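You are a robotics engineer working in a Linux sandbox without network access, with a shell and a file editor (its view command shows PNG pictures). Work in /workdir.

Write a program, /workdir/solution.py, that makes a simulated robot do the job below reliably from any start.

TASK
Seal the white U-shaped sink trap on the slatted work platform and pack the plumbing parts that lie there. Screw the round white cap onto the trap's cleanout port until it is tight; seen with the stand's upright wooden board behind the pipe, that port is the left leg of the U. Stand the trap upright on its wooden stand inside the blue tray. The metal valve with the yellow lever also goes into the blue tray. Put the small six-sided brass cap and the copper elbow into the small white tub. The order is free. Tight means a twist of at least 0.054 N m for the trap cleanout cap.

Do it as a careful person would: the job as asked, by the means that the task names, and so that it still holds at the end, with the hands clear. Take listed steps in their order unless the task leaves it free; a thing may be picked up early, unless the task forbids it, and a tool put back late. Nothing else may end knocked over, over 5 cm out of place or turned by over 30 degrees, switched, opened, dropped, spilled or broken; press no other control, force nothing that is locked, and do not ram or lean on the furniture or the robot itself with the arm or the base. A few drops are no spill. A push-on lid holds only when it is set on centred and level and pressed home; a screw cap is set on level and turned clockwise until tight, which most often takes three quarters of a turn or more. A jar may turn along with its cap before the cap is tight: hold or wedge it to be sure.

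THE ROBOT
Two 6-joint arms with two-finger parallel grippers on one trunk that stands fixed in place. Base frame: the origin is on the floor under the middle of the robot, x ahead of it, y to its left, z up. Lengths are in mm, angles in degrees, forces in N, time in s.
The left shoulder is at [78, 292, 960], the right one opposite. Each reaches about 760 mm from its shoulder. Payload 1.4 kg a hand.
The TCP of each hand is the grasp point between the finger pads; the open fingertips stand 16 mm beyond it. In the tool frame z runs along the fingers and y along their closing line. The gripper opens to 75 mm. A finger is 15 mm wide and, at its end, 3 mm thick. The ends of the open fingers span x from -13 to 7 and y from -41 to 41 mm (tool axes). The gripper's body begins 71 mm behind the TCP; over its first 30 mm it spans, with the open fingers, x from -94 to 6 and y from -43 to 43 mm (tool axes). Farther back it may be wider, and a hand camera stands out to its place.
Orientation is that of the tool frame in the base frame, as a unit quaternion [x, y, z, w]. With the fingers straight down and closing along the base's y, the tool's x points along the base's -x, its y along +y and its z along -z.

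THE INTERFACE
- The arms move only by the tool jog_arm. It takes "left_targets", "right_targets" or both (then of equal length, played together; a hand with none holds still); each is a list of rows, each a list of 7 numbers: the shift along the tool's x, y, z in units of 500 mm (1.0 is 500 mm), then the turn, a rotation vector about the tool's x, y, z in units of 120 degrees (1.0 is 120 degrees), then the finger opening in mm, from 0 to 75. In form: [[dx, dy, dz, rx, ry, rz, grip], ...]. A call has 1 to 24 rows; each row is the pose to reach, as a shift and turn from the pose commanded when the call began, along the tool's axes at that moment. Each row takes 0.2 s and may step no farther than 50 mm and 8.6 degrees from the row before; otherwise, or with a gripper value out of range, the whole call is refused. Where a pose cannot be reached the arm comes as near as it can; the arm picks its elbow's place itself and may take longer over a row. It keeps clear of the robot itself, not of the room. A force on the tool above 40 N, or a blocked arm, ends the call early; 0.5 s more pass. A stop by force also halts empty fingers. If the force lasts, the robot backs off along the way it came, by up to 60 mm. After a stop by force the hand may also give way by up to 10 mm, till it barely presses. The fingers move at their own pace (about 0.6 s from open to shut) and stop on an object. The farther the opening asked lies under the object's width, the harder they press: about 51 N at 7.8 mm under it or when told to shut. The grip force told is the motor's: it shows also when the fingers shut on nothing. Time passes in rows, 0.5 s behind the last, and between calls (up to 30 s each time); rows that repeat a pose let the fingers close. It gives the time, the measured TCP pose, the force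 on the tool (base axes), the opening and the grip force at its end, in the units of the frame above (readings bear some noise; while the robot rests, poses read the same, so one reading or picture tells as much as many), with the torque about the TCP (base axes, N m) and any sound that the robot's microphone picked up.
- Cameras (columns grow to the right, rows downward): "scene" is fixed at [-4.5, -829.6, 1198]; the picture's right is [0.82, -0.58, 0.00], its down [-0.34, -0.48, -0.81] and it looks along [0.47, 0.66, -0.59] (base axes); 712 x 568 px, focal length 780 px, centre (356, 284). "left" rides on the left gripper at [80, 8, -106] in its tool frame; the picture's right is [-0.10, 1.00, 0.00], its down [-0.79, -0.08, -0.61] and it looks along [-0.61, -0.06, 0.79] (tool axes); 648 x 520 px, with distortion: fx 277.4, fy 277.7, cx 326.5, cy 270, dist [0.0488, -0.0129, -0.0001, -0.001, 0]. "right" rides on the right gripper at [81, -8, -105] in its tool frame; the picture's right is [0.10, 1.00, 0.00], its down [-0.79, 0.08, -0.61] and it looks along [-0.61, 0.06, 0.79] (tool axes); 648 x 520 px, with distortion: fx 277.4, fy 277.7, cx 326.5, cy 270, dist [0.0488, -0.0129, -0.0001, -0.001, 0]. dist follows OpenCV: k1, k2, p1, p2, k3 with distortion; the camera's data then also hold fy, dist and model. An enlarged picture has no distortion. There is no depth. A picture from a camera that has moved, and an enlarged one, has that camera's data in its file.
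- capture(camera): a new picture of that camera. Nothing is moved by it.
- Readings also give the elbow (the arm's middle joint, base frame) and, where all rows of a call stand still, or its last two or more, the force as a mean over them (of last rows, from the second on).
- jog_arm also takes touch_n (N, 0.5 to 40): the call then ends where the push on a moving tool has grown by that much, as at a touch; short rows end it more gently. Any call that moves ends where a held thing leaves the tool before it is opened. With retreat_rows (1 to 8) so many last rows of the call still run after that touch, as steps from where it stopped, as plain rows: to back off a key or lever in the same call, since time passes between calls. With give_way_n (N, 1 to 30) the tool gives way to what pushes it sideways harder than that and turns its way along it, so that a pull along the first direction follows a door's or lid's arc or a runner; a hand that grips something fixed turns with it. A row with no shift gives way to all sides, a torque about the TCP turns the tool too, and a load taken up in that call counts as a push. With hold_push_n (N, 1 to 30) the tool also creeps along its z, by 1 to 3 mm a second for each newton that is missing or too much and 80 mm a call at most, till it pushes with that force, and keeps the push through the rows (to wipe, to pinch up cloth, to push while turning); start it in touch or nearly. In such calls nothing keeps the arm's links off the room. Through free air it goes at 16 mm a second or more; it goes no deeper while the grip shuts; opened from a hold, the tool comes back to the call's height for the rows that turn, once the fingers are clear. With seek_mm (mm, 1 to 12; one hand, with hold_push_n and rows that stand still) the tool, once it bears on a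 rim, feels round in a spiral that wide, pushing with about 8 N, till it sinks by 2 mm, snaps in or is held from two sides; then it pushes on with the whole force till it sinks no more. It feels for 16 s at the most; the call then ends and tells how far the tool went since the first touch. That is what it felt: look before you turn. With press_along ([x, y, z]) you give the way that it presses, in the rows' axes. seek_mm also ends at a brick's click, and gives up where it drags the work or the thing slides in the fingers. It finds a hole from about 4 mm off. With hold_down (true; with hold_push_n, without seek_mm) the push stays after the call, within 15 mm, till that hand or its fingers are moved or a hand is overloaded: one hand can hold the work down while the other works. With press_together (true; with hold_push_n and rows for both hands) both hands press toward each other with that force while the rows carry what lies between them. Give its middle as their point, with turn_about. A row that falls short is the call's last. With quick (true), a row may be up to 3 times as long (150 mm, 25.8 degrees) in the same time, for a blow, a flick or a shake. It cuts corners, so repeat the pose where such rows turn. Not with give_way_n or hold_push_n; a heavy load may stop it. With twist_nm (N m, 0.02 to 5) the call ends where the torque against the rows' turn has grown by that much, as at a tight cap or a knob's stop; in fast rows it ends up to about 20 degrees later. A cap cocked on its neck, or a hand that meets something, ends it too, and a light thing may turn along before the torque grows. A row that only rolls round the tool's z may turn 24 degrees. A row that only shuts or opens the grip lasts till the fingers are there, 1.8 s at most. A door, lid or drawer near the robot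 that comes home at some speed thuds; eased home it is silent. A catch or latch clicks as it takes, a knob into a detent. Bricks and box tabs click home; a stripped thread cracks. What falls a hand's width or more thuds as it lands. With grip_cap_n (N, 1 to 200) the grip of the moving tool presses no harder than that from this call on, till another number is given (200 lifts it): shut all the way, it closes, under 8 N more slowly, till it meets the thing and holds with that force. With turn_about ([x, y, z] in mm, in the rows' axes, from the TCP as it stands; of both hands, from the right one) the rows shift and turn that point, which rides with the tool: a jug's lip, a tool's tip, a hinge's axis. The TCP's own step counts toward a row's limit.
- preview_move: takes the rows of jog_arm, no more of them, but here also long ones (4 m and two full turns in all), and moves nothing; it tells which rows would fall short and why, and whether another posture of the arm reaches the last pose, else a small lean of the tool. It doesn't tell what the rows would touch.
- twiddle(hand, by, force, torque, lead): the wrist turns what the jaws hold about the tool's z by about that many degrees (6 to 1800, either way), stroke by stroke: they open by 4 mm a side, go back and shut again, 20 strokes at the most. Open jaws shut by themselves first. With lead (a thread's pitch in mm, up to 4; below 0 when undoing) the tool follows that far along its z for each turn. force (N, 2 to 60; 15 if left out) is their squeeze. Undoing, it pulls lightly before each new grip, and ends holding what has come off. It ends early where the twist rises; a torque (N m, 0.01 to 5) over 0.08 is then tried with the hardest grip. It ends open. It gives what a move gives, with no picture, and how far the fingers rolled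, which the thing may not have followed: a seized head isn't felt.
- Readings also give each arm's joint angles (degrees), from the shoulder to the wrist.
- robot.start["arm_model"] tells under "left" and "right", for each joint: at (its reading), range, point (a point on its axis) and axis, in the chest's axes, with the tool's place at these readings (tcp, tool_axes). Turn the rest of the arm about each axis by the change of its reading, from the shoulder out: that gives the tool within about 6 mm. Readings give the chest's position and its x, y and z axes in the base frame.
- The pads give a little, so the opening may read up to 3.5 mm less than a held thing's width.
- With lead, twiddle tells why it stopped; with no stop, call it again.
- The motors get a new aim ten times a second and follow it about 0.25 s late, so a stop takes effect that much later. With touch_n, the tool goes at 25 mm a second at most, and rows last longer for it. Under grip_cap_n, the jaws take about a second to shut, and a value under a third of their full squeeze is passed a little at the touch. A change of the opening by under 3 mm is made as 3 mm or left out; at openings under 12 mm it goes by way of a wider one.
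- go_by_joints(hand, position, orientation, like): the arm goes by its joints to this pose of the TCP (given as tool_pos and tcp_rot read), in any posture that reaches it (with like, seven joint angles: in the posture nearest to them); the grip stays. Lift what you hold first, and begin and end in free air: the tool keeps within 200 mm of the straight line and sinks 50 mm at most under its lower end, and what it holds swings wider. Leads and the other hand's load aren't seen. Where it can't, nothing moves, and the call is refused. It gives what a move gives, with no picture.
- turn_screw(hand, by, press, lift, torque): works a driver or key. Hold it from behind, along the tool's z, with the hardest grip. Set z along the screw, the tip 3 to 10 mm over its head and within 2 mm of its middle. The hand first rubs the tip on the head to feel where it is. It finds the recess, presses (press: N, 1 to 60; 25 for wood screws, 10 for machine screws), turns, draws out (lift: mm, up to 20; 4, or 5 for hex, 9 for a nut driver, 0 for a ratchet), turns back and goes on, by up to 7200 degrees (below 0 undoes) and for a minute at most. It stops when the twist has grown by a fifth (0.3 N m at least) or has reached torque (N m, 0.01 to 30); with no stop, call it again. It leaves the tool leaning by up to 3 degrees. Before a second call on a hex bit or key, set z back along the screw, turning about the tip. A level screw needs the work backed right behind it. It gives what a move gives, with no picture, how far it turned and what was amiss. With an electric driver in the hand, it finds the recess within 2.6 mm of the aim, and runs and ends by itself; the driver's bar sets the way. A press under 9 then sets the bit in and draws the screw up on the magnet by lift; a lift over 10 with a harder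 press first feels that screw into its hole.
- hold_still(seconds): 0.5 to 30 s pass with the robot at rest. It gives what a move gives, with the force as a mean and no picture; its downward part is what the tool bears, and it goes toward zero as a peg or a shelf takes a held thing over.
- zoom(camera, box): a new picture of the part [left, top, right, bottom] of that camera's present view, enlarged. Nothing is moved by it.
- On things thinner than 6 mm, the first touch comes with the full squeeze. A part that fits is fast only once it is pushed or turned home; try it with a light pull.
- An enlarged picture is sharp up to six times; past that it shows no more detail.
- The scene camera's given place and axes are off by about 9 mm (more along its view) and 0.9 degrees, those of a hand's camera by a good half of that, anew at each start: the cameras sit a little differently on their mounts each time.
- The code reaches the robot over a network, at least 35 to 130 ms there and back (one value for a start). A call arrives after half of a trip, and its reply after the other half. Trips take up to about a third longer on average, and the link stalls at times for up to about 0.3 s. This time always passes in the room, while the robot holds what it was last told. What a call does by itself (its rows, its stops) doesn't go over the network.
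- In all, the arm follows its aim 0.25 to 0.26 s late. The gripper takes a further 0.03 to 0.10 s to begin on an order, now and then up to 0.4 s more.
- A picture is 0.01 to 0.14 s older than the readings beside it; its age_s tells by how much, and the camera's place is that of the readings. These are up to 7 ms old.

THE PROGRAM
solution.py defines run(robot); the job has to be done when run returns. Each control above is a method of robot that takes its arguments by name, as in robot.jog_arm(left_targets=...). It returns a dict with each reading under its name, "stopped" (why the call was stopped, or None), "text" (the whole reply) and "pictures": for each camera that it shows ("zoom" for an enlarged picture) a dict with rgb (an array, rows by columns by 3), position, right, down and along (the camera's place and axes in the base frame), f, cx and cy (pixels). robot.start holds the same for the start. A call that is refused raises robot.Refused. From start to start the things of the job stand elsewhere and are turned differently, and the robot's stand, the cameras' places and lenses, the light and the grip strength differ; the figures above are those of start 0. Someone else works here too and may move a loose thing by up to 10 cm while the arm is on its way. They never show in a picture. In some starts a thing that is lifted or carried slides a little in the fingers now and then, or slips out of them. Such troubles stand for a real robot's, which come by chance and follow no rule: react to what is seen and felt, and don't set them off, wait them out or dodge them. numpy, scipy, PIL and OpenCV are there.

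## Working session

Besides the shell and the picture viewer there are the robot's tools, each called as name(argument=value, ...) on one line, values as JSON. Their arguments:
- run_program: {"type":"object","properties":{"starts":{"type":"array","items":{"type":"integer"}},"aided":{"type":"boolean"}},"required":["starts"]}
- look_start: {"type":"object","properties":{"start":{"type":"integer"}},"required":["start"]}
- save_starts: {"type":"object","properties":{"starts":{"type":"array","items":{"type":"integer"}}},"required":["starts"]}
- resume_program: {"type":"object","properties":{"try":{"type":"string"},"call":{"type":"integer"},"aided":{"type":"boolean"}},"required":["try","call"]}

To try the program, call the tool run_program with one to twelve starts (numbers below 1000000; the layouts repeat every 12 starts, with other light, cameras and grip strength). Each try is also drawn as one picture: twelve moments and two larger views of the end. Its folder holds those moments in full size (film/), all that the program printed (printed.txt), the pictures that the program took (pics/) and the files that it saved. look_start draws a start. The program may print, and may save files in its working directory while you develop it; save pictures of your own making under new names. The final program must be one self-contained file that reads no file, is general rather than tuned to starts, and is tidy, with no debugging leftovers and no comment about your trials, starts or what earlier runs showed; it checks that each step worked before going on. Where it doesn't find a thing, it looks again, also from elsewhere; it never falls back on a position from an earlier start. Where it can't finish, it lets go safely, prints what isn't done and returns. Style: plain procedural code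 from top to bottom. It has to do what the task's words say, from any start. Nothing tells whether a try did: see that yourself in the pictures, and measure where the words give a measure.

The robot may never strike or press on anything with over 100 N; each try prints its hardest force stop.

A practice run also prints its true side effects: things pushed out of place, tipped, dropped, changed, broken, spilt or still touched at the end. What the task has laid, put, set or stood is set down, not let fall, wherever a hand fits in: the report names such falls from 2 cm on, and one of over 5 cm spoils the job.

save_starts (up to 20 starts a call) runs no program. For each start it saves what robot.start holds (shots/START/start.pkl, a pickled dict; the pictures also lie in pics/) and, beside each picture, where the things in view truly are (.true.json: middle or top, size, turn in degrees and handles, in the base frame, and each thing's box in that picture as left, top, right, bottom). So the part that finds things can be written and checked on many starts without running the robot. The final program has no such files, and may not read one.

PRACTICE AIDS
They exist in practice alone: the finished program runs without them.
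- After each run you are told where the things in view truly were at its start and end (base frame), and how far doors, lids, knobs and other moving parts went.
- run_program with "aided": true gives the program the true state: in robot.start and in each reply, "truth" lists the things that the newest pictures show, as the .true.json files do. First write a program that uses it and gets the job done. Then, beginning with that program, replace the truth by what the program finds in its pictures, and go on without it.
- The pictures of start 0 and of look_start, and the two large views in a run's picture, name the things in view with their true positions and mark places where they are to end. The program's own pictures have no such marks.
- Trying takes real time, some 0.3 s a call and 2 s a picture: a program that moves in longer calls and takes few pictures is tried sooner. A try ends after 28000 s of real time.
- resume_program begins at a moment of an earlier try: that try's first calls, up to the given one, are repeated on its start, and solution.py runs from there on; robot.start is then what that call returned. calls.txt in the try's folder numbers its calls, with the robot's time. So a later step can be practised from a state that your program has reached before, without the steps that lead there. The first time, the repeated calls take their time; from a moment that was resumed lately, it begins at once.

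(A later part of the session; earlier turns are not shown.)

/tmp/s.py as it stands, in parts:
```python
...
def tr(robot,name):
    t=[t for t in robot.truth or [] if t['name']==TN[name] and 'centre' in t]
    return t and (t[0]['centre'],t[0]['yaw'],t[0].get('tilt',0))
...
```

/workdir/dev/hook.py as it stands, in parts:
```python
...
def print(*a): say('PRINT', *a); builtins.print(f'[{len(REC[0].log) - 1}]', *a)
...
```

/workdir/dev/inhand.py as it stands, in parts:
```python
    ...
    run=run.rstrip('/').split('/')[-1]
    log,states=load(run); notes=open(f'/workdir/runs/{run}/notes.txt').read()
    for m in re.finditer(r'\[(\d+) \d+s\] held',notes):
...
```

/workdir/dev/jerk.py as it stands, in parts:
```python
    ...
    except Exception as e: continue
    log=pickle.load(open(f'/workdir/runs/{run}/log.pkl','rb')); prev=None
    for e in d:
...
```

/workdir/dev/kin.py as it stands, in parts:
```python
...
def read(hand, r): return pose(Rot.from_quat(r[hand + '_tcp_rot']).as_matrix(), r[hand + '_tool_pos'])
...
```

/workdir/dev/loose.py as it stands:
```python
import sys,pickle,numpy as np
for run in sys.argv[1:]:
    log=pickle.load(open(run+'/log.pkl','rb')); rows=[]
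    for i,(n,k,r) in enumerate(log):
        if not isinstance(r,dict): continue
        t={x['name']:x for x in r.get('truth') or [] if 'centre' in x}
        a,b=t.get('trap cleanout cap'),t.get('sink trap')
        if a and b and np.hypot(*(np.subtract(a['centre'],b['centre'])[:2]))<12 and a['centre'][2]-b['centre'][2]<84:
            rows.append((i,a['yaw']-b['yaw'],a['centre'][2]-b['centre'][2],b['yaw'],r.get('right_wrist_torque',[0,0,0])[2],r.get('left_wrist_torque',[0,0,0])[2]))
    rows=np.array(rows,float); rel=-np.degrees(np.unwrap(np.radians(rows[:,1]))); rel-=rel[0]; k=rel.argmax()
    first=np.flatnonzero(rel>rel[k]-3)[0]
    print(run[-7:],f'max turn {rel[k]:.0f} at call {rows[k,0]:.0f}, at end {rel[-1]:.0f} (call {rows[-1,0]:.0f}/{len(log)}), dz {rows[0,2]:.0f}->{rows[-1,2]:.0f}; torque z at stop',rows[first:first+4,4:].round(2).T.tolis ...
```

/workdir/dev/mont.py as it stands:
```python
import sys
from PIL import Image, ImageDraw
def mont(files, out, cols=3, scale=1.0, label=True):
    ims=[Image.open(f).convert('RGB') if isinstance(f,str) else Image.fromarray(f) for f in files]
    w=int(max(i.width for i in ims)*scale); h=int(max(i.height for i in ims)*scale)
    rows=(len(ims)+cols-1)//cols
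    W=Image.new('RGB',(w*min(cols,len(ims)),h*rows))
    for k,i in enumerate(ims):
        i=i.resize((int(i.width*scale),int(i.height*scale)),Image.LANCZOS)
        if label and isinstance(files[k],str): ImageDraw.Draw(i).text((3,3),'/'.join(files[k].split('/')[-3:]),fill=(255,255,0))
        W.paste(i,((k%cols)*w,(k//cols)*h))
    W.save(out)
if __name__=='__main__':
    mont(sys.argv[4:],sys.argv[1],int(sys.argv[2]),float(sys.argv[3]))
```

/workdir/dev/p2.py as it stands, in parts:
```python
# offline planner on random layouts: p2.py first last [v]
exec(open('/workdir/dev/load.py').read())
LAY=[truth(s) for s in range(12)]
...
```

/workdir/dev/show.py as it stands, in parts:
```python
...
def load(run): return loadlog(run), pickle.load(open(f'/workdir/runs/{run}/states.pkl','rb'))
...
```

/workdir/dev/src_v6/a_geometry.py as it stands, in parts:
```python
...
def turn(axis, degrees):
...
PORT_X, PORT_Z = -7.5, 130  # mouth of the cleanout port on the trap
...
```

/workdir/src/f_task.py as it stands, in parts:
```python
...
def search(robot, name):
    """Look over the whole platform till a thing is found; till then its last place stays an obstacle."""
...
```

run_program(starts=[84,85,86,87,88,89,90,91,92,93,94,95], aided=true)

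```text
start 84: the program ran to its end; ended at 538 s after 233 calls; force stops 0; side effects: none; picture: runs/044_start84/film.png
truly, at the start (base frame, mm): sink trap middle [451.0, -105.0, 565.0], turned -79.0 degrees; parts tray top [581.0, -391.0, 503.0], turned -78.0 degrees; brass test cap middle [356.0, 226.0, 510.0], turned 83.0 degrees; small white tub middle [636.0, 260.0, 525.0], turned 179.0 degrees; copper elbow middle [371.0, 144.0, 512.0], turned -54.0 degrees; ball valve middle [564.0, 124.0, 522.0], turned -19.0 degrees; parts tray middle [581.0, -391.0, 530.0], turned -78.0 degrees; trap cleanout cap middle [420.0, 30.0, 509.0], turned 0.0 degrees; ball valve lever middle [578.0, 119.0, 548.0], turned to 0.0 degrees (shut 90.0, open 0.0); work platform middle [503.0, -51.0, 460.0], turned 90.0 degrees
truly, at the end (base frame, mm): sink trap middle [584.0, -369.0, 569.0], turned -79.0 degrees; parts tray top [581.0, -391.0, 503.0], turned -79.0 degrees; brass test cap middle [653.0, 259.0, 514.0], turned 179.0 degrees; small white tub middle [634.0, 260.0, 525.0], turned 180.0 degrees; copper elbow middle [613.0, 272.0, 516.0], turned -90.0 degrees; ball valve middle [600.0, -469.0, 526.0], turned 177.0 degrees; parts tray middle [581.0, -391.0, 530.0], turned -79.0 degrees; trap cleanout cap middle [582.0, -361.0, 643.0], turned 152.0 degrees; ball valve lever middle [585.0, -468.0, 552.0], turned to 0.0 degrees (shut 90.0, open 0.0)
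truly, parts that move: ball valve lever turns from 90 (shut) to 0 (open) degrees: 0 at the start, 0 to 0 on the way, 0 at the end; work platform far legs turns from 0 (shut) to 104 (open) degrees: -0 at the start, -0 to -0 on the way, -0 at the end; inner pantry tall left door turns from 0 (shut) to 95 (open) degrees: 0 at the start, 0 to 0 on the way, 0 at the end; inner pantry tall right door turns from 0 (shut) to 95 (open) degrees: 0 at the start, 0 to 0 on the way, 0 at the end; outer pantry tall left door turns from 0 (shut) to 95 (open) degrees: 0 at the start, 0 to 0 on the way, 0 at the end; work platform near legs turns from 0 (shut) to 104 (open) degrees: -0 at the start, -0 to -0 on the way, -0 at the end; outer pantry tall right door turns from 0 (shut) to 95 (open) degrees: 0 at the start, 0 to 0 on the way, 0 at the end
[233] All done.
turned 542 tight True real 890 cpu 88

start 85: the program ran to its end; ended at 480 s after 215 calls; force stops 0; side effects: none; picture: runs/044_start85/film.png
truly, at the start (base frame, mm): sink trap middle [541.0, -108.0, 565.0], turned -69.0 degrees; parts tray top [583.0, -265.0, 503.0], turned -178.0 degrees; brass test cap middle [452.0, 134.0, 510.0], turned -178.0 degrees; small white tub middle [594.0, 250.0, 525.0], turned 141.0 degrees; copper elbow middle [469.0, 357.0, 513.0], turned -169.0 degrees; ball valve middle [565.0, 50.0, 522.0], turned 56.0 degrees; parts tray middle [583.0, -265.0, 530.0], turned -178.0 degrees; ball valve lever middle [573.0, 62.0, 548.0], turned to 0.0 degrees (shut 90.0, open 0.0); trap cleanout cap middle [420.0, 30.0, 509.0], turned 0.0 degrees; work platform middle [503.0, -51.0, 460.0], turned 90.0 degrees
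truly, at the end (base frame, mm): sink trap middle [619.0, -257.0, 569.0], turned 1.0 degrees; parts tray top [583.0, -265.0, 503.0], turned -178.0 degrees; brass test cap middle [609.0, 236.0, 514.0], turned 141.0 degrees; small white tub middle [594.0, 250.0, 525.0], turned 141.0 degrees; copper elbow middle [582.0, 266.0, 516.0], turned -40.0 degrees; ball valve middle [515.0, -264.0, 526.0], turned 92.0 degrees; parts tray middle [583.0, -265.0, 530.0], turned -178.0 degrees; ball valve lever middle [515.0, -249.0, 552.0], turned to 0.0 degrees (shut 90.0, open 0.0); trap cleanout cap middle [612.0, -257.0, 643.0], turned -179.0 degrees
truly, parts that move: ball valve lever turns from 90 (shut) to 0 (open) degrees: 0 at the start, 0 to 0 on the way, 0 at the end; work platform far legs turns from 0 (shut) to 104 (open) degrees: -0 at the start, -0 to -0 on the way, -0 at the end; inner pantry tall left door turns from 0 (shut) to 95 (open) degrees: 0 at the start, 0 to 0 on the way, 0 at the end; outer pantry tall left door turns from 0 (shut) to 95 (open) degrees: 0 at the start, 0 to 0 on the way, 0 at the end
[215] All done.
turned 541 tight True real 920 cpu 77

start 86: the program ran to its end; ended at 660 s after 287 calls; force stops 0; side effects: none; picture: runs/044_start86/film.png
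truly, at the start (base frame, mm): sink trap middle [568.0, -11.0, 565.0], turned 150.0 degrees; parts tray top [472.0, -216.0, 503.0], turned -170.0 degrees; brass test cap middle [544.0, 198.0, 510.0], turned 82.0 degrees; small white tub middle [583.0, 405.0, 525.0], turned 108.0 degrees; copper elbow middle [444.0, 351.0, 512.0], turned -161.0 degrees; ball valve middle [526.0, 130.0, 522.0], turned -18.0 degrees; parts tray middle [472.0, -216.0, 530.0], turned -170.0 degrees; ball valve lever middle [540.0, 125.0, 548.0], turned to 0.0 degrees (shut 90.0, open 0.0); trap cleanout cap middle [420.0, 80.0, 509.0], turned 0.0 degrees; work platform middle [503.0, -1.0, 460.0], turned 90.0 degrees
truly, at the end (base frame, mm): sink trap middle [504.0, -214.0, 569.0], turned -171.0 degrees; parts tray top [472.0, -216.0, 503.0], turned -170.0 degrees; brass test cap middle [575.0, 422.0, 514.0], turned 149.0 degrees; small white tub middle [583.0, 405.0, 525.0], turned 108.0 degrees; copper elbow middle [582.0, 385.0, 517.0], turned -177.0 degrees; ball valve middle [396.0, -233.0, 526.0], turned 87.0 degrees; parts tray middle [472.0, -216.0, 530.0], turned -170.0 degrees; ball valve lever middle [397.0, -218.0, 552.0], turned to 0.0 degrees (shut 90.0, open 0.0); trap cleanout cap middle [511.0, -213.0, 643.0], turned 160.0 degrees
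truly, parts that move: ball valve lever turns from 90 (shut) to 0 (open) degrees: 0 at the start, 0 to 0 on the way, 0 at the end; work platform far legs turns from 0 (shut) to 104 (open) degrees: -0 at the start, -0 to -0 on the way, -0 at the end; slim return base door turns from 0 (shut) to 105 (open) degrees: 0 at the start, 0 to 0 on the way, 0 at the end; inner pantry tall left door turns from 0 (shut) to 95 (open) degrees: 0 at the start, 0 to 0 on the way, 0 at the end; inner pantry tall right door turns from 0 (shut) to 95 (open) degrees: 0 at the start, 0 to 0 on the way, 0 at the end
[27] Trouble: the elbow is not where it was
[287] All done.
turned 540 tight True real 1179 cpu 109

start 87: the program ran to its end; ended at 517 s after 229 calls; force stops 0; side effects: none; picture: runs/044_start87/film.png
truly, at the start (base frame, mm): sink trap middle [425.0, -57.0, 565.0], turned -98.0 degrees; parts tray top [554.0, -365.0, 503.0], turned -18.0 degrees; brass test cap middle [436.0, 229.0, 510.0], turned -55.0 degrees; small white tub middle [561.0, 353.0, 525.0], turned -30.0 degrees; copper elbow middle [369.0, 318.0, 512.0], turned 41.0 degrees; ball valve middle [589.0, 174.0, 522.0], turned -167.0 degrees; parts tray middle [554.0, -365.0, 530.0], turned -18.0 degrees; trap cleanout cap middle [420.0, 80.0, 509.0], turned 0.0 degrees; work platform middle [503.0, -1.0, 460.0], turned 90.0 degrees; ball valve lever middle [575.0, 171.0, 548.0], turned to 0.0 degrees (shut 90.0, open 0.0)
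truly, at the end (base frame, mm): sink trap middle [573.0, -374.0, 569.0], turned 162.0 degrees; brass test cap middle [582.0, 342.0, 514.0], turned -90.0 degrees; small white tub middle [561.0, 353.0, 525.0], turned -30.0 degrees; copper elbow middle [546.0, 366.0, 516.0], turned 61.0 degrees; ball valve middle [477.0, -318.0, 526.0], turned -99.0 degrees; parts tray middle [554.0, -365.0, 530.0], turned -18.0 degrees; ball valve lever middle [475.0, -333.0, 552.0], turned to 0.0 degrees (shut 90.0, open 0.0); trap cleanout cap middle [580.0, -377.0, 643.0], turned 178.0 degrees
truly, parts that move: ball valve lever turns from 90 (shut) to 0 (open) degrees: 0 at the start, 0 to 0 on the way, 0 at the end; work platform far legs turns from 0 (shut) to 104 (open) degrees: -0 at the start, -0 to -0 on the way, -0 at the end; inner pantry tall left door turns from 0 (shut) to 95 (open) degrees: 0 at the start, 0 to 0 on the way, 0 at the end; inner pantry tall right door turns from 0 (shut) to 95 (open) degrees: 0 at the start, 0 to 0 on the way, 0 at the end; work platform near legs turns from 0 (shut) to 104 (open) degrees: -0 at the start, -0 to -0 on the way, -0 at the end; outer pantry tall right door turns from 0 (shut) to 95 (open) degrees: 0 at the start, 0 to 0 on the way, 0 at the end
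[229] All done.
turned 540 tight True real 879 cpu 94

start 88: the program ran to its end; ended at 574 s after 253 calls; force stops 0; side effects: none; picture: runs/044_start88/film.png
truly, at the start (base frame, mm): sink trap middle [499.0, -101.0, 565.0], turned -102.0 degrees; parts tray top [425.0, -307.0, 503.0], turned 3.0 degrees; brass test cap middle [508.0, 75.0, 510.0], turned 35.0 degrees; small white tub middle [556.0, 376.0, 525.0], turned -149.0 degrees; copper elbow middle [443.0, 380.0, 512.0], turned 140.0 degrees; ball valve middle [639.0, 58.0, 522.0], turned 179.0 degrees; parts tray middle [425.0, -307.0, 530.0], turned 3.0 degrees; trap cleanout cap middle [420.0, 30.0, 509.0], turned 0.0 degrees; work platform middle [503.0, -51.0, 460.0], turned 90.0 degrees; ball valve lever middle [624.0, 58.0, 548.0], turned to -0.0 degrees (shut 90.0, open 0.0)
truly, at the end (base frame, mm): sink trap middle [396.0, -317.0, 569.0], turned 2.0 degrees; brass test cap middle [569.0, 381.0, 514.0], turned 90.0 degrees; small white tub middle [554.0, 375.0, 525.0], turned -150.0 degrees; copper elbow middle [537.0, 361.0, 516.0], turned 31.0 degrees; ball valve middle [501.0, -310.0, 526.0], turned -102.0 degrees; parts tray middle [425.0, -307.0, 530.0], turned 3.0 degrees; trap cleanout cap middle [388.0, -317.0, 643.0], turned -177.0 degrees; ball valve lever middle [498.0, -325.0, 552.0], turned to 0.0 degrees (shut 90.0, open 0.0)
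truly, parts that move: ball valve lever turns from 90 (shut) to 0 (open) degrees: -0 at the start, -0 to -0 on the way, 0 at the end; work platform far legs turns from 0 (shut) to 104 (open) degrees: -0 at the start, -0 to -0 on the way, -0 at the end; inner pantry tall right door turns from 0 (shut) to 95 (open) degrees: 0 at the start, 0 to 0 on the way, 0 at the end; work platform near legs turns from 0 (shut) to 104 (open) degrees: -0 at the start, -0 to -0 on the way, -0 at the end
[253] All done.
turned 542 tight True real 1092 cpu 98

start 89: the program ran to its end; ended at 494 s after 225 calls; force stops 0; side effects: none; picture: runs/044_start89/film.png
truly, at the start (base frame, mm): sink trap middle [595.0, -106.0, 565.0], turned 110.0 degrees; parts tray top [466.0, -370.0, 503.0], turned 117.0 degrees; brass test cap middle [359.0, 85.0, 510.0], turned 110.0 degrees; small white tub middle [618.0, 257.0, 525.0], turned -114.0 degrees; copper elbow middle [376.0, 165.0, 512.0], turned -124.0 degrees; ball valve middle [523.0, 100.0, 522.0], turned -137.0 degrees; parts tray middle [466.0, -370.0, 530.0], turned 117.0 degrees; ball valve lever middle [512.0, 90.0, 548.0], turned to 0.0 degrees (shut 90.0, open 0.0); trap cleanout cap middle [420.0, 30.0, 509.0], turned 0.0 degrees; work platform middle [503.0, -51.0, 460.0], turned 90.0 degrees
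truly, at the end (base frame, mm): sink trap middle [469.0, -398.0, 569.0], turned 116.0 degrees; parts tray top [466.0, -370.0, 503.0], turned 116.0 degrees; brass test cap middle [631.0, 281.0, 514.0], turned -130.0 degrees; small white tub middle [616.0, 258.0, 525.0], turned -115.0 degrees; copper elbow middle [608.0, 247.0, 516.0], turned 125.0 degrees; ball valve middle [443.0, -285.0, 526.0], turned -139.0 degrees; parts tray middle [466.0, -370.0, 530.0], turned 116.0 degrees; trap cleanout cap middle [472.0, -404.0, 643.0], turned 78.0 degrees; ball valve lever middle [432.0, -295.0, 552.0], turned to 0.0 degrees (shut 90.0, open 0.0)
truly, parts that move: ball valve lever turns from 90 (shut) to 0 (open) degrees: 0 at the start, 0 to 0 on the way, 0 at the end; work platform far legs turns from 0 (shut) to 104 (open) degrees: -0 at the start, -0 to -0 on the way, -0 at the end; inner pantry tall left door turns from 0 (shut) to 95 (open) degrees: 0 at the start, 0 to 0 on the way, 0 at the end; inner pantry tall right door turns from 0 (shut) to 95 (open) degrees: 0 at the start, 0 to 0 on the way, 0 at the end; outer pantry tall left door turns from 0 (shut) to 95 (open) degrees: 0 at the start, 0 to 0 on the way, 0 at the end
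[225] All done.
turned 539 tight True real 961 cpu 80

start 90: the program ran to its end; ended at 550 s after 251 calls; force stops 0; side effects: none; picture: runs/044_start90/film.png
truly, at the start (base frame, mm): sink trap middle [514.0, -152.0, 565.0], turned 117.0 degrees; parts tray top [518.0, -398.0, 503.0], turned 172.0 degrees; brass test cap middle [510.0, 91.0, 510.0], turned 110.0 degrees; small white tub middle [526.0, 272.0, 525.0], turned 33.0 degrees; copper elbow middle [371.0, 230.0, 512.0], turned -153.0 degrees; ball valve middle [634.0, 32.0, 522.0], turned -2.0 degrees; parts tray middle [518.0, -398.0, 530.0], turned 172.0 degrees; trap cleanout cap middle [420.0, 30.0, 509.0], turned 0.0 degrees; ball valve lever middle [649.0, 31.0, 548.0], turned to 0.0 degrees (shut 90.0, open 0.0); work platform middle [503.0, -51.0, 460.0], turned 90.0 degrees
truly, at the end (base frame, mm): sink trap middle [542.0, -420.0, 569.0], turned 172.0 degrees; parts tray top [518.0, -398.0, 503.0], turned 172.0 degrees; brass test cap middle [541.0, 291.0, 514.0], turned 169.0 degrees; small white tub middle [526.0, 272.0, 525.0], turned 33.0 degrees; copper elbow middle [516.0, 262.0, 516.0], turned 122.0 degrees; ball valve middle [454.0, -370.0, 526.0], turned 81.0 degrees; parts tray middle [518.0, -398.0, 530.0], turned 172.0 degrees; trap cleanout cap middle [549.0, -421.0, 643.0], turned -144.0 degrees; ball valve lever middle [457.0, -355.0, 552.0], turned to 0.0 degrees (shut 90.0, open 0.0)
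truly, parts that move: ball valve lever turns from 90 (shut) to 0 (open) degrees: 0 at the start, 0 to 0 on the way, 0 at the end; work platform far legs turns from 0 (shut) to 104 (open) degrees: -0 at the start, -0 to -0 on the way, -0 at the end; inner pantry tall right door turns from 0 (shut) to 95 (open) degrees: 0 at the start, 0 to 0 on the way, 0 at the end; work platform near legs turns from 0 (shut) to 104 (open) degrees: -0 at the start, -0 to -0 on the way, -0 at the end
[251] All done.
turned 542 tight True real 922 cpu 94

start 91: the program ran to its end; ended at 525 s after 236 calls; force stops 0; side effects: none; picture: runs/044_start91/film.png
truly, at the start (base frame, mm): sink trap middle [463.0, -151.0, 565.0], turned -106.0 degrees; parts tray top [644.0, -340.0, 503.0], turned 179.0 degrees; brass test cap middle [511.0, 80.0, 510.0], turned 71.0 degrees; small white tub middle [631.0, 307.0, 525.0], turned 31.0 degrees; copper elbow middle [485.0, 183.0, 512.0], turned 54.0 degrees; ball valve middle [663.0, 61.0, 522.0], turned -121.0 degrees; parts tray middle [644.0, -340.0, 530.0], turned 179.0 degrees; trap cleanout cap middle [470.0, -20.0, 509.0], turned 0.0 degrees; work platform middle [553.0, -101.0, 460.0], turned 90.0 degrees; ball valve lever middle [655.0, 48.0, 548.0], turned to 0.0 degrees (shut 90.0, open 0.0)
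truly, at the end (base frame, mm): sink trap middle [677.0, -321.0, 569.0], turned 180.0 degrees; parts tray top [644.0, -340.0, 503.0], turned 179.0 degrees; brass test cap middle [601.0, 302.0, 514.0], turned 149.0 degrees; small white tub middle [630.0, 308.0, 525.0], turned 30.0 degrees; copper elbow middle [637.0, 326.0, 516.0], turned 31.0 degrees; ball valve middle [570.0, -366.0, 526.0], turned 149.0 degrees; parts tray middle [644.0, -340.0, 530.0], turned 179.0 degrees; ball valve lever middle [557.0, -358.0, 552.0], turned to 0.0 degrees (shut 90.0, open 0.0)
truly, parts that move: ball valve lever turns from 90 (shut) to 0 (open) degrees: 0 at the start, 0 to 0 on the way, 0 at the end; work platform far legs turns from 0 (shut) to 104 (open) degrees: -0 at the start, -0 to -0 on the way, -0 at the end; inner pantry tall left door turns from 0 (shut) to 95 (open) degrees: 0 at the start, 0 to 0 on the way, 0 at the end; inner pantry tall right door turns from 0 (shut) to 95 (open) degrees: 0 at the start, 0 to 0 on the way, 0 at the end; work platform near legs turns from 0 (shut) to 104 (open) degrees: -0 at the start, -0 to -0 on the way, -0 at the end; outer pantry tall left door turns from 0 (shut) to 95 (open) degrees: 0 at the start, 0 to 0 on the way, 0 at the end
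[236] All done.
turned 540 tight True real 881 cpu 90

start 92: the program ran to its end; ended at 588 s after 289 calls; force stops 0; side effects: none; picture: runs/044_start92/film.png
truly, at the start (base frame, mm): sink trap middle [501.0, -59.0, 565.0], turned -76.0 degrees; parts tray top [556.0, -377.0, 503.0], turned 115.0 degrees; brass test cap middle [362.0, 195.0, 510.0], turned -170.0 degrees; small white tub middle [555.0, 302.0, 525.0], turned -110.0 degrees; copper elbow middle [444.0, 212.0, 512.0], turned -148.0 degrees; ball valve middle [583.0, 105.0, 522.0], turned 32.0 degrees; parts tray middle [556.0, -377.0, 530.0], turned 115.0 degrees; trap cleanout cap middle [420.0, 80.0, 509.0], turned 0.0 degrees; ball valve lever middle [596.0, 113.0, 548.0], turned to 0.0 degrees (shut 90.0, open 0.0); work platform middle [503.0, -1.0, 460.0], turned 90.0 degrees
truly, at the end (base frame, mm): sink trap middle [536.0, -360.0, 569.0], turned -65.0 degrees; parts tray top [556.0, -377.0, 503.0], turned 115.0 degrees; brass test cap middle [555.0, 329.0, 514.0], turned -103.0 degrees; small white tub middle [554.0, 302.0, 525.0], turned -110.0 degrees; copper elbow middle [551.0, 287.0, 516.0], turned 160.0 degrees; ball valve middle [580.0, -449.0, 526.0], turned 9.0 degrees; parts tray middle [556.0, -377.0, 530.0], turned 115.0 degrees; trap cleanout cap middle [533.0, -353.0, 643.0], turned 70.0 degrees; ball valve lever middle [595.0, -447.0, 552.0], turned to 0.0 degrees (shut 90.0, open 0.0)
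truly, parts that move: ball valve lever turns from 90 (shut) to 0 (open) degrees: 0 at the start, 0 to 0 on the way, 0 at the end; work platform far legs turns from 0 (shut) to 104 (open) degrees: -0 at the start, -0 to -0 on the way, -0 at the end; work platform near legs turns from 0 (shut) to 104 (open) degrees: -0 at the start, -0 to -0 on the way, -0 at the end; outer pantry tall right door turns from 0 (shut) to 95 (open) degrees: 0 at the start, 0 to 0 on the way, 0 at the end
[289] All done.
turned 540 tight True real 1125 cpu 105

start 93: the program ran to its end; ended at 450 s after 208 calls; force stops 0; side effects: none; picture: runs/044_start93/film.png
truly, at the start (base frame, mm): sink trap middle [550.0, -98.0, 565.0], turned 65.0 degrees; parts tray top [428.0, -443.0, 503.0], turned 73.0 degrees; brass test cap middle [412.0, 53.0, 510.0], turned 144.0 degrees; small white tub middle [488.0, 199.0, 525.0], turned 89.0 degrees; copper elbow middle [406.0, 175.0, 512.0], turned -5.0 degrees; ball valve middle [489.0, 100.0, 522.0], turned -176.0 degrees; parts tray middle [428.0, -443.0, 530.0], turned 73.0 degrees; ball valve lever middle [474.0, 99.0, 548.0], turned to 0.0 degrees (shut 90.0, open 0.0); trap cleanout cap middle [420.0, -20.0, 509.0], turned 0.0 degrees; work platform middle [503.0, -101.0, 460.0], turned 90.0 degrees
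truly, at the end (base frame, mm): sink trap middle [446.0, -419.0, 569.0], turned -107.0 degrees; parts tray top [428.0, -443.0, 503.0], turned 74.0 degrees; brass test cap middle [483.0, 171.0, 514.0], turned -32.0 degrees; small white tub middle [488.0, 199.0, 525.0], turned 89.0 degrees; copper elbow middle [491.0, 218.0, 516.0], turned -2.0 degrees; ball valve middle [421.0, -513.0, 526.0], turned 150.0 degrees; parts tray middle [428.0, -443.0, 530.0], turned 74.0 degrees; trap cleanout cap middle [448.0, -412.0, 643.0], turned 119.0 degrees; ball valve lever middle [408.0, -505.0, 552.0], turned to 0.0 degrees (shut 90.0, open 0.0)
truly, parts that move: ball valve lever turns from 90 (shut) to 0 (open) degrees: 0 at the start, 0 to 0 on the way, 0 at the end; work platform far legs turns from 0 (shut) to 104 (open) degrees: -0 at the start, -0 to -0 on the way, -0 at the end; work platform near legs turns from 0 (shut) to 104 (open) degrees: -0 at the start, -0 to -0 on the way, -0 at the end
[208] All done.
turned 542 tight True real 848 cpu 74

start 94: the program ran to its end; ended at 492 s after 224 calls; force stops 0; side effects: none; picture: runs/044_start94/film.png
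truly, at the start (base frame, mm): sink trap middle [511.0, -105.0, 565.0], turned 42.0 degrees; parts tray top [536.0, -336.0, 503.0], turned 8.0 degrees; brass test cap middle [304.0, 196.0, 510.0], turned -27.0 degrees; small white tub middle [413.0, 278.0, 525.0], turned -27.0 degrees; copper elbow middle [375.0, 108.0, 512.0], turned -129.0 degrees; ball valve middle [563.0, 92.0, 522.0], turned -157.0 degrees; parts tray middle [536.0, -336.0, 530.0], turned 8.0 degrees; ball valve lever middle [549.0, 86.0, 548.0], turned to -0.0 degrees (shut 90.0, open 0.0); trap cleanout cap middle [370.0, -20.0, 509.0], turned 0.0 degrees; work platform middle [453.0, -101.0, 460.0], turned 90.0 degrees
truly, at the end (base frame, mm): sink trap middle [560.0, -343.0, 569.0], turned -174.0 degrees; parts tray top [536.0, -336.0, 503.0], turned 7.0 degrees; brass test cap middle [434.0, 267.0, 514.0], turned 32.0 degrees; small white tub middle [413.0, 278.0, 525.0], turned -27.0 degrees; copper elbow middle [396.0, 289.0, 516.0], turned 61.0 degrees; ball valve middle [458.0, -355.0, 526.0], turned 90.0 degrees; parts tray middle [536.0, -336.0, 530.0], turned 7.0 degrees; ball valve lever middle [458.0, -340.0, 552.0], turned to 0.0 degrees (shut 90.0, open 0.0); trap cleanout cap middle [567.0, -342.0, 643.0], turned -39.0 degrees
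truly, parts that move: ball valve lever turns from 90 (shut) to 0 (open) degrees: -0 at the start, -0 to -0 on the way, 0 at the end; work platform far legs turns from 0 (shut) to 104 (open) degrees: -0 at the start, -0 to -0 on the way, -0 at the end; inner pantry tall right door turns from 0 (shut) to 95 (open) degrees: 0 at the start, 0 to 0 on the way, 0 at the end; outer pantry tall left door turns from 0 (shut) to 95 (open) degrees: 0 at the start, 0 to 0 on the way, 0 at the end
[224] All done.
turned 541 tight True real 901 cpu 74

start 95: the program ran to its end; ended at 515 s after 222 calls; force stops 0; side effects: none; picture: runs/044_start95/film.png
truly, at the start (base frame, mm): sink trap middle [385.0, -116.0, 565.0], turned -12.0 degrees; parts tray top [479.0, -328.0, 503.0], turned 13.0 degrees; brass test cap middle [305.0, 124.0, 510.0], turned -97.0 degrees; small white tub middle [345.0, 264.0, 525.0], turned 0.0 degrees; copper elbow middle [335.0, 377.0, 513.0], turned 46.0 degrees; ball valve middle [549.0, 153.0, 522.0], turned 98.0 degrees; parts tray middle [479.0, -328.0, 530.0], turned 13.0 degrees; ball valve lever middle [547.0, 168.0, 548.0], turned to 0.0 degrees (shut 90.0, open 0.0); trap cleanout cap middle [370.0, 30.0, 509.0], turned 0.0 degrees; work platform middle [453.0, -51.0, 460.0], turned 90.0 degrees
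truly, at the end (base frame, mm): sink trap middle [511.0, -339.0, 569.0], turned -166.0 degrees; parts tray top [479.0, -328.0, 503.0], turned 13.0 degrees; brass test cap middle [368.0, 267.0, 514.0], turned -2.0 degrees; small white tub middle [345.0, 264.0, 525.0], turned 0.0 degrees; copper elbow middle [326.0, 264.0, 516.0], turned 89.0 degrees; ball valve middle [413.0, -342.0, 526.0], turned 89.0 degrees; parts tray middle [479.0, -328.0, 530.0], turned 13.0 degrees; trap cleanout cap middle [518.0, -338.0, 643.0], turned 59.0 degrees; ball valve lever middle [414.0, -327.0, 552.0], turned to 0.0 degrees (shut 90.0, open 0.0)
truly, parts that move: ball valve lever turns from 90 (shut) to 0 (open) degrees: 0 at the start, 0 to 0 on the way, 0 at the end; inner pantry tall right door turns from 0 (shut) to 95 (open) degrees: 0 at the start, 0 to 0 on the way, 0 at the end; work platform far legs turns from 0 (shut) to 104 (open) degrees: -0 at the start, -0 to -0 on the way, -0 at the end; work platform near legs turns from 0 (shut) to 104 (open) degrees: -0 at the start, -0 to -0 on the way, -0 at the end; outer pantry tall left door turns from 0 (shut) to 95 (open) degrees: 0 at the start, 0 to 0 on the way, 0 at the end
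[222] All done.
turned 539 tight True real 871 cpu 93
```

```bash
cd /workdir && cp -r src dev/src_v7; for d in runs/044_*; do echo -n "${d#runs/044_} "; grep -E "offset" $d/notes.txt | grep "turned 0 " | awk '{ $1=""; $2=""; print }' | sed 's/turned.*//; s/offset//' | tr -s ' ' | tr '\n' ' ' | tr -s ' '; echo; done; python dev/pushes.py runs/044_* 2>&1 | tail -30; python dev/loose.py runs/044_* 2>&1 | tail -14; grep -h -E "SLID|EXTRA|glimpse" runs/044_*/notes.txt | cut -c1-150 | head -20
```

```text
start84  [ 2.5 -0.3 25.2] [ 2. -0.8 18.4] [ 0.7 -2.8 12.3] [-0.1 0.1 8.9] [0.1 3.4 6.7] [0.5 1.8 6.8] 
start85  [ 0. 0.5 25.8] [-2. -0.6 18.5] [ 0.6 -0. 12.9] [0. 0.8 7.4] [0.5 0.9 7.1] [1. 1. 7.1] 
start86  [-2.4 1.1 26.1] [-0.3 -0.5 17.7] [ 1.8 0.7 11.6] [0.9 0.6 8.6] [-0.9 0.3 6.4] [0. 0.6 6.1] 
start87  [-0.7 -1.2 24.2] [-0.6 -1.2 18.2] [ 1. 0.2 13.4] [-1.5 -2.7 7.3] [0.3 0.9 5.9] [0.6 0.4 6.2] 
start88  [ 2. 3.3 26.8] [-1.7 -1. 17.9] [-0.5 -1.3 11.8] [-0.2 0.3 7.8] [1.1 0.9 7.1] [0.1 0.4 6.9] 
start89  [-0.1 1.6 25.4] [ 3.4 2.3 17. ] [-1. 0.1 12.5] [-1.1 0. 8.2] [-0.1 0.3 6.9] [0.4 0.1 6.9] 
start90  [-1.4 1.4 24.9] [-0.9 -0.1 19. ] [-0.1 1.4 12.7] [ 1.7 -1.1 9.7] [ 0.2 -1.1 6.7] [ 0.2 -0.7 6.6] 
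start91  [ 3.8 -2.7 24.1] [ 0.4 0.3 18. ] [ 1.8 -1.3 12.5] [-0.5 -0. 8.9] [0.3 1.8 6.6] [0.3 1.9 6.5] 
start92  [-1.7 -0.3 25. ] [ 1.4 -1.1 18.9] [-1.3 -0.7 12.8] [-1. 0.6 7.9] [ 1.1 -1.3 -0.6] [ 1. 4.6 10.5] [2.1 0.2 9.8] [ 0.1 -0.6 -1.5] [-2.6 3.1 8.8] [-1.5 -0.8 9.8] [-0.5 -2.1 -1.3] [ 2. 3.4 11.4] [1. 3.4 9. ] [ 0.3 -1.2 -2.5] [-3.2 0.5 11. ] [-1.9 -2.1 9.4] [-1.4 -2.3 -2.2] [-1. 3.8 10.1] [ 0.4 -1.4 8.5] [ 1.5 -1.9 -2.2] [-0.5 3.7 11.1] [-0.1 3.4 9.1] [ 0.3 -0.2 -2.2] [-2.6 1.1 10.7] [-2.5 3.5 5.9] [ 0. -4.7 -2. ] [ 1.7 0.6 10.9] [1.5 1.5 8.5] [5.1 1.5 5.1] [5.5 0.3 4.2] 
start93  [ 1.4 -0. 25.6] [ 2. 0.5 19.7] [-1.9 -0.6 13.3] [ 0.6 -0.2 9.1] [1.1 2.2 6.7] [1.1 1.1 6.2] 
start94  [-0.8 -1.3 24.4] [-0.5 -2. 18.2] [-0.4 1.3 12.7] [1. 0.7 8.9] [1.4 0.2 6.9] [ 1.6 -0.2 6.5] 
start95  [ 0.1 -1.1 25.6] [ 0.4 -0.4 18.7] [-0.4 -0.5 13.9] [2.6 2.5 9.2] [1.5 1.9 4.5] [1.8 1.3 4.8] 
044_start84 34R elbow [1,4,-17,3,-1] | 57 elbow [-2,-1,0,-3,7] | 58R brass [1,1,-9,-1,-3] | 58 elbow [1,1,-1,0,-8]
044_start85 40R elbow [0,2,-2,0,-8] | 61R brass [0,0,-5,0,-1] | 85R valve [-3,-1,-5,1,1] | 86R valve [1,-8,-9,0,-1]
044_start86 26 elbow [-73,-23,0,-86,0] | 51R brass [15,3,-12,13,-2] | 76R elbow [-1,0,-12,0,9] | 124R valve [-4,-1,-4,0,0]
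044_start87 62R brass [1,0,-5,0,-1] | 112R valve [-2,1,0,-5,0]
044_start88 23 elbow [-29,41,1,3,4] | 39R elbow [-2,1,-1,0,-8] | 59R brass [0,0,-9,0,-2]
044_start89 39R elbow [2,4,-14,-15,-3] | 46 brass [23,72,0,-26,0] | 64R brass [0,0,-12,0,0] | 87R valve [-7,1,-5,0,0]
044_start90 41 brass [-37,61,0,-7,0] | 42 brass [-6,10,0,0,0] | 43 brass [-6,9,0,0,0] | 59R brass [0,0,-6,1,-1]
044_start91 39R elbow [0,0,-13,0,0] | 63R brass [0,0,-13,-1,0] | 109R valve [-8,1,-8,-1,0]
044_start92 38R brass [-1,2,-15,7,0] | 60R elbow [0,0,-6,0,-1]
044_start93 57R brass [0,0,-4,0,0]
044_start94 61R brass [1,0,-7,0,-1] | 90R valve [-3,1,-6,0,1] | 91R valve [3,12,-8,7,-2]
044_start95 37R elbow [-1,0,0,0,-5] | 59R brass [0,-1,-6,0,-1]
start84 max turn 543 at call 217, at end 542 (call 233/234), dz 82->74; torque z at stop [[0.25, 0.0, 0.28, 0.0], [-0.01, 0.0, 0.0, 0.0]]
start85 max turn 540 at call 183, at end 539 (call 215/216), dz 80->74; torque z at stop [[0.14, 0.0, 0.19, 0.0], [-0.01, 0.0, -0.02, 0.0]]
start86 max turn 540 at call 228, at end 540 (call 287/288), dz 83->74; torque z at stop [[0.06, 0.0, 0.0, 0.0], [0.18, 0.0, 0.28, 0.0]]
start87 max turn 541 at call 204, at end 540 (call 229/230), dz 81->74; torque z at stop [[0.14, 0.0, 0.28, 0.0], [-0.03, 0.0, 0.02, 0.0]]
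start88 max turn 544 at call 219, at end 543 (call 253/254), dz 81->74; torque z at stop [[0.28, 0.0, 0.06, 0.03], [0.0, 0.0, 0.03, -0.02]]
start89 max turn 541 at call 192, at end 541 (call 225/226), dz 80->74; torque z at stop [[0.24, 0.0, 0.25, 0.0], [0.02, 0.0, 0.02, 0.0]]
start90 max turn 541 at call 215, at end 541 (call 251/252), dz 83->74; torque z at stop [[0.3, 0.0, 0.09, 0.01], [0.02, 0.0, -0.01, -0.03]]
start91 max turn 540 at call 196, at end 540 (call 235/237), dz 83->74; torque z at stop [[0.31, 0.0, 0.31, 0.0], [0.0, 0.0, 0.03, 0.0]]
start92 max turn 540 at call 242, at end 540 (call 289/290), dz 83->74; torque z at stop [[0.22, 0.0, 0.06, 0.02], [0.01, 0.0, 0.0, -0.02]]
start93 max turn 541 at call 175, at end 540 (call 208/209), dz 83->74; torque z at stop [[0.21, 0.0, 0.2, 0.0], [0.02, 0.0, 0.03, 0.0]]
start94 max turn 541 at call 194, at end 540 (call 224/225), dz 82->74; torque z at stop [[0.2, 0.0, 0.08, 0.03], [-0.03, 0.0, 0.01, 0.0]]
start95 max turn 540 at call 195, at end 539 (call 222/223), dz 80->74; torque z at stop [[0.1, 0.0, 0.0, 0.02], [0.0, 0.0, 0.03, -0.01]]
[51 119s] SLID brass cap [-1.1 -0.1  6.1] [-0.  -1.9  0. ]
[90 222s] glimpse valve (15,-173,20;93)
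[53 120s] SLID brass cap [-2.5 -0.1  6.8] [-0.1 -0.8 -0. ]
[83 199s] SLID valve [-6.4  0.2  7.2] [ 0.3 -0.6 -0. ]
[92 216s] glimpse valve (-70,-247,20;-138)
[114 276s] glimpse valve (13,-244,20;149)
```

View /workdir/runs/044_start91/film.png

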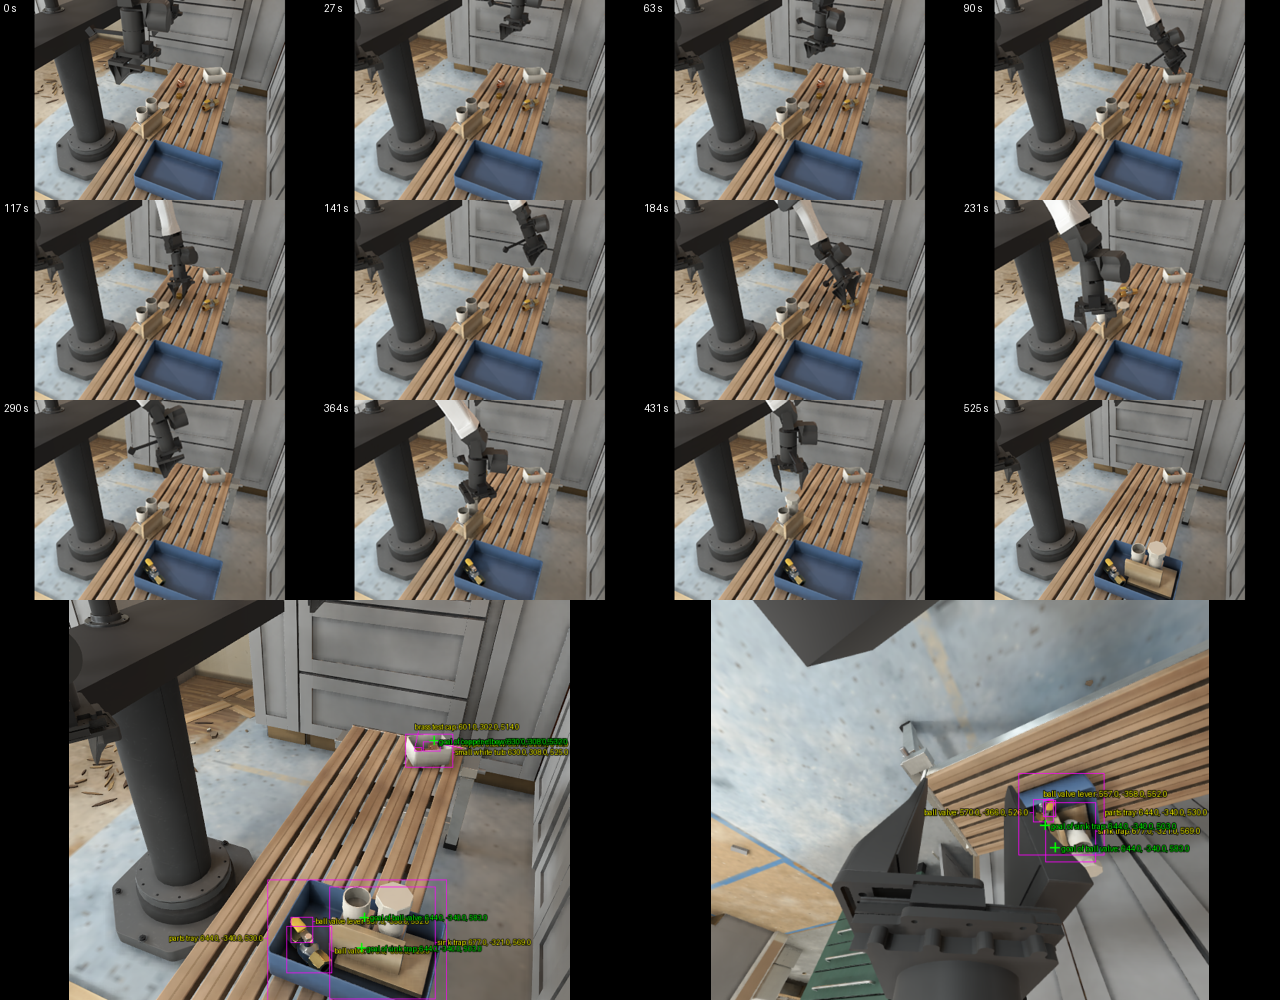

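```bash
cd /workdir && grep -n -E "TAKE white|place|offset" runs/044_start92/notes.txt | sed -n '/TAKE white/,$p' | cut -c1-130 | head -40; cat > /tmp/o.py <<'E'
exec(open('/workdir/dev/load.py').read())
import re
run=sys.argv[1]; log=pickle.load(open(f'/workdir/runs/{run}/log.pkl','rb'))
for l in open(f'/workdir/runs/{run}/notes.txt'):
    if 'offset' in l and 'turned 0 ' in l:
        k=int(l[1:].split()[0]); tr={t['name']:t for t in log[k][2].get('truth') or [] if 'centre' in t}
        a,b=tr.get('sink trap'),tr.get('trap cleanout cap')
        m=re.search(r'offset (\[.*?\])',l).group(1)
        if a and b:
            d=np.subtract(b['centre'],a['centre']); d=turn('z',-a['yaw'])[:3,:3]@d-[PORT_X,0,74]
            print(k,m,'true',d.round(1),'tilts',a.get('tilt'),b.get('tilt'),a['centre'],a['yaw'])
        else: print(k,m)
E
python /tmp/o.py 044_start92
```

```text
41:[130 300s] TAKE white cap right w 50 tilt 27 cost 10 -> trap
45:[141 322s] place (-49,-94,142;89) (-8,0,142;0)
47:[143 324s]    offset [-1.7 -0.3 25. ] turned 0 trap (-49,-86,0;89) hold [ 5.7  0.  18.8]
49:[145 327s]    offset [ 1.4 -1.1 18.9] turned 0 trap (-49,-86,0;90) hold [ 5.6  0.4 18.8]
51:[147 329s]    offset [-1.3 -0.7 12.8] turned 0 trap (-49,-86,0;89) hold [ 5.6  0.4 18.9]
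53:[149 331s]    offset [-1.   0.6  7.9] turned 0 trap (-49,-85,0;89) hold [ 5.5  0.4 19. ]
55:[151 334s]    offset [ 1.1 -1.3 -0.6] turned 0 trap (-49,-85,0;89) hold [ 5.2  0.4 19.1]
57:[153 337s]    offset [ 1.   4.6 10.5] turned 0 trap (-47,-86,0;89) hold [ 4.7  0.4 19.1]
59:[155 338s]    offset [2.1 0.2 9.8] turned 0 trap (-47,-87,0;90) hold [ 4.7  0.5 19.1]
61:[157 341s]    offset [ 0.1 -0.6 -1.5] turned 0 trap (-47,-87,0;90) hold [ 4.3  0.5 19.2]
63:[159 345s]    offset [-2.6  3.1  8.8] turned 0 trap (-47,-87,0;89) hold [ 4.6  0.4 19.2]
65:[161 347s]    offset [-1.5 -0.8  9.8] turned 0 trap (-47,-87,0;90) hold [ 4.6  0.4 19.2]
67:[163 350s]    offset [-0.5 -2.1 -1.3] turned 0 trap (-47,-86,0;90) hold [ 4.3  0.4 19.3]
69:[165 353s]    offset [ 2.   3.4 11.4] turned 0 trap (-47,-86,0;90) hold [ 2.1  0.2 19.1]
71:[167 355s]    offset [1.  3.4 9. ] turned 0 trap (-47,-87,0;89) hold [ 1.7  0.2 19.1]
73:[169 358s]    offset [ 0.3 -1.2 -2.5] turned 0 trap (-47,-87,0;90) hold [ 1.6  0.2 19. ]
75:[171 361s]    offset [-3.2  0.5 11. ] turned 0 trap (-47,-87,0;90) hold [ 1.7  0.2 19. ]
77:[173 363s]    offset [-1.9 -2.1  9.4] turned 0 trap (-47,-86,0;89) hold [ 1.8  0.2 18.9]
79:[175 366s]    offset [-1.4 -2.3 -2.2] turned 0 trap (-47,-85,0;89) hold [ 1.7  0.3 18.9]
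81:[177 369s]    offset [-1.   3.8 10.1] turned 0 trap (-47,-86,0;90) hold [ 1.8  0.3 18.9]
83:[179 371s]    offset [ 0.4 -1.4  8.5] turned 0 trap (-47,-86,0;90) hold [ 1.9  0.2 18.8]
85:[181 374s]    offset [ 1.5 -1.9 -2.2] turned 0 trap (-47,-86,0;89) hold [ 1.8  0.3 18.8]
87:[183 377s]    offset [-0.5  3.7 11.1] turned 0 trap (-47,-87,0;90) hold [ 2.   0.2 18.7]
89:[185 379s]    offset [-0.1  3.4  9.1] turned 0 trap (-47,-87,0;89) hold [ 2.   0.2 18.7]
91:[187 382s]    offset [ 0.3 -0.2 -2.2] turned 0 trap (-47,-87,0;90) hold [ 1.9  0.2 18.6]
93:[189 385s]    offset [-2.6  1.1 10.7] turned 0 trap (-47,-87,0;89) hold [ 2.1  0.1 18.6]
95:[191 387s]    offset [-2.5  3.5  5.9] turned 0 trap (-47,-86,0;89) hold [ 2.1  0.1 18.5]
97:[193 390s]    offset [ 0.  -4.7 -2. ] turned 0 trap (-47,-86,0;89) hold [ 2.1  0.2 18.4]
99:[195 393s]    offset [ 1.7  0.6 10.9] turned 0 trap (-47,-86,0;90) hold [ 2.2  0.1 18.4]
101:[197 395s]    offset [1.5 1.5 8.5] turned 0 trap (-47,-85,0;90) hold [ 2.3  0.1 18.3]
103:[199 398s]    offset [5.1 1.5 5.1] turned 0 trap (-44,-86,0;90) hold [ 2.4  0.3 18.3]
105:[201 401s]    offset [5.5 0.3 4.2] turned 0 trap (-44,-88,0;90) hold [ 2.3  0.4 18.3]
107:[203 406s]    offset [ 3.4 -4.2  3.8] turned 20 trap (-46,-88,0;89) hold [ 2.3  0.5 18.3]
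109:[205 410s]    offset [-1.3 -2.9  2.9] turned 79 trap (-47,-91,0;90) hold [ 2.3  0.6 18.3]
111:[207 414s]    offset [-5.8 -2.5  2.8] turned 140 trap (-51,-93,0;91) hold [ 1.8  0.7 18.2]
117:[219 441s]    offset [ 0.7 -1.1  3.5] turned 192 trap (-49,-93,0;91) hold [ 1.6 -0.  15.5]
119:[221 446s]    offset [ 0.7 -0.9  3. ] turned 252 trap (-49,-94,0;91) hold [ 1.8  0.4 15.4]
121:[223 451s]    offset [ 0.  -0.3  2.2] turned 312 trap (-49,-94,0;91) hold [ 1.9  0.3 15.6]
127:[235 478s]    offset [ 1.7 -1.4  0.6] turned 372 trap (-50,-93,0;91) hold [-1.8  0.7 14. ]
129:[237 482s]    offset [ 1.1 -1.4 -0.1] turned 432 trap (-50,-94,0;91) hold [-1.6  1.1 14.1]
143 [-1.7 -0.3 25. ] true [-2.5 -1.2 26. ] tilts 0 0 [453.0, -93.0, 565.0] 89.0
145 [ 1.4 -1.1 18.9] true [-1.5 -2.2 19. ] tilts 0 0 [453.0, -93.0, 565.0] 89.0
147 [-1.3 -0.7 12.8] true [-2.5 -1.2 14. ] tilts 0 0 [453.0, -93.0, 565.0] 89.0
149 [-1.   0.6  7.9] true [-2.5 -1.2  9. ] tilts 0 0 [453.0, -93.0, 565.0] 89.0
151 [ 1.1 -1.3 -0.6] true [-0.4 -3.1  0. ] tilts 0 0 [453.0, -93.0, 565.0] 89.0
153 [ 1.   4.6 10.5] true [-0.6  3.9 12. ] tilts 0 1 [456.0, -94.0, 565.0] 89.0
155 [2.1 0.2 9.8] true [-0.5 -1.1 11. ] tilts 0 0 [456.0, -94.0, 565.0] 89.0
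157 [ 0.1 -0.6 -1.5] true [-2.5 -1.2  0. ] tilts 0 0 [456.0, -94.0, 565.0] 89.0
159 [-2.6  3.1  8.8] true [-4.5  1.8 10. ] tilts 0 1 [456.0, -94.0, 565.0] 89.0
161 [-1.5 -0.8  9.8] true [-3.5 -1.2 11. ] tilts 0 0 [456.0, -94.0, 565.0] 89.0
163 [-0.5 -2.1 -1.3] true [-3.4 -3.2  0. ] tilts 0 0 [456.0, -94.0, 565.0] 89.0
165 [ 2.   3.4 11.4] true [-2.5  1.8 14. ] tilts 0 1 [456.0, -94.0, 565.0] 89.0
167 [1.  3.4 9. ] true [-3.5  1.8 12. ] tilts 0 1 [456.0, -94.0, 565.0] 89.0
169 [ 0.3 -1.2 -2.5] true [-4.4 -3.2  0. ] tilts 0 0 [456.0, -94.0, 565.0] 89.0
171 [-3.2  0.5 11. ] true [-7.5 -1.3 13. ] tilts 0 0 [456.0, -94.0, 565.0] 89.0
173 [-1.9 -2.1  9.4] true [-6.4 -3.2 12. ] tilts 0 0 [456.0, -94.0, 565.0] 89.0
175 [-1.4 -2.3 -2.2] true [-6.4 -4.2  0. ] tilts 0 0 [456.0, -94.0, 565.0] 89.0
177 [-1.   3.8 10.1] true [-5.5  1.8 12. ] tilts 0 1 [456.0, -94.0, 565.0] 89.0
179 [ 0.4 -1.4  8.5] true [-4.4 -3.2 11. ] tilts 0 0 [456.0, -94.0, 565.0] 89.0
181 [ 1.5 -1.9 -2.2] true [-3.4 -3.2  0. ] tilts 0 0 [456.0, -94.0, 565.0] 89.0
183 [-0.5  3.7 11.1] true [-4.6  2.8 13. ] tilts 0 0 [456.0, -94.0, 565.0] 89.0
185 [-0.1  3.4  9.1] true [-4.5  1.8 11. ] tilts 0 0 [456.0, -94.0, 565.0] 89.0
187 [ 0.3 -0.2 -2.2] true [-4.5 -1.2  0. ] tilts 0 0 [456.0, -94.0, 565.0] 89.0
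189 [-2.6  1.1 10.7] true [-6.5 -0.2 13. ] tilts 0 1 [456.0, -94.0, 565.0] 89.0
191 [-2.5  3.5  5.9] true [-7.5  1.7  8. ] tilts 0 1 [456.0, -94.0, 565.0] 89.0
193 [ 0.  -4.7 -2. ] true [-4.4 -6.2  0. ] tilts 0 0 [456.0, -94.0, 565.0] 89.0
195 [ 1.7  0.6 10.9] true [-2.5 -1.2 13. ] tilts 0 1 [456.0, -94.0, 565.0] 89.0
197 [1.5 1.5 8.5] true [-2.5 -0.2 10. ] tilts 0 1 [456.0, -94.0, 565.0] 89.0
199 [5.1 1.5 5.1] true [ 1.5 -0.   6. ] tilts 1 1 [459.0, -95.0, 566.0] 90.0
201 [5.5 0.3 4.2] true [ 0.5 -0.   6. ] tilts 0 0 [459.0, -96.0, 565.0] 90.0
```

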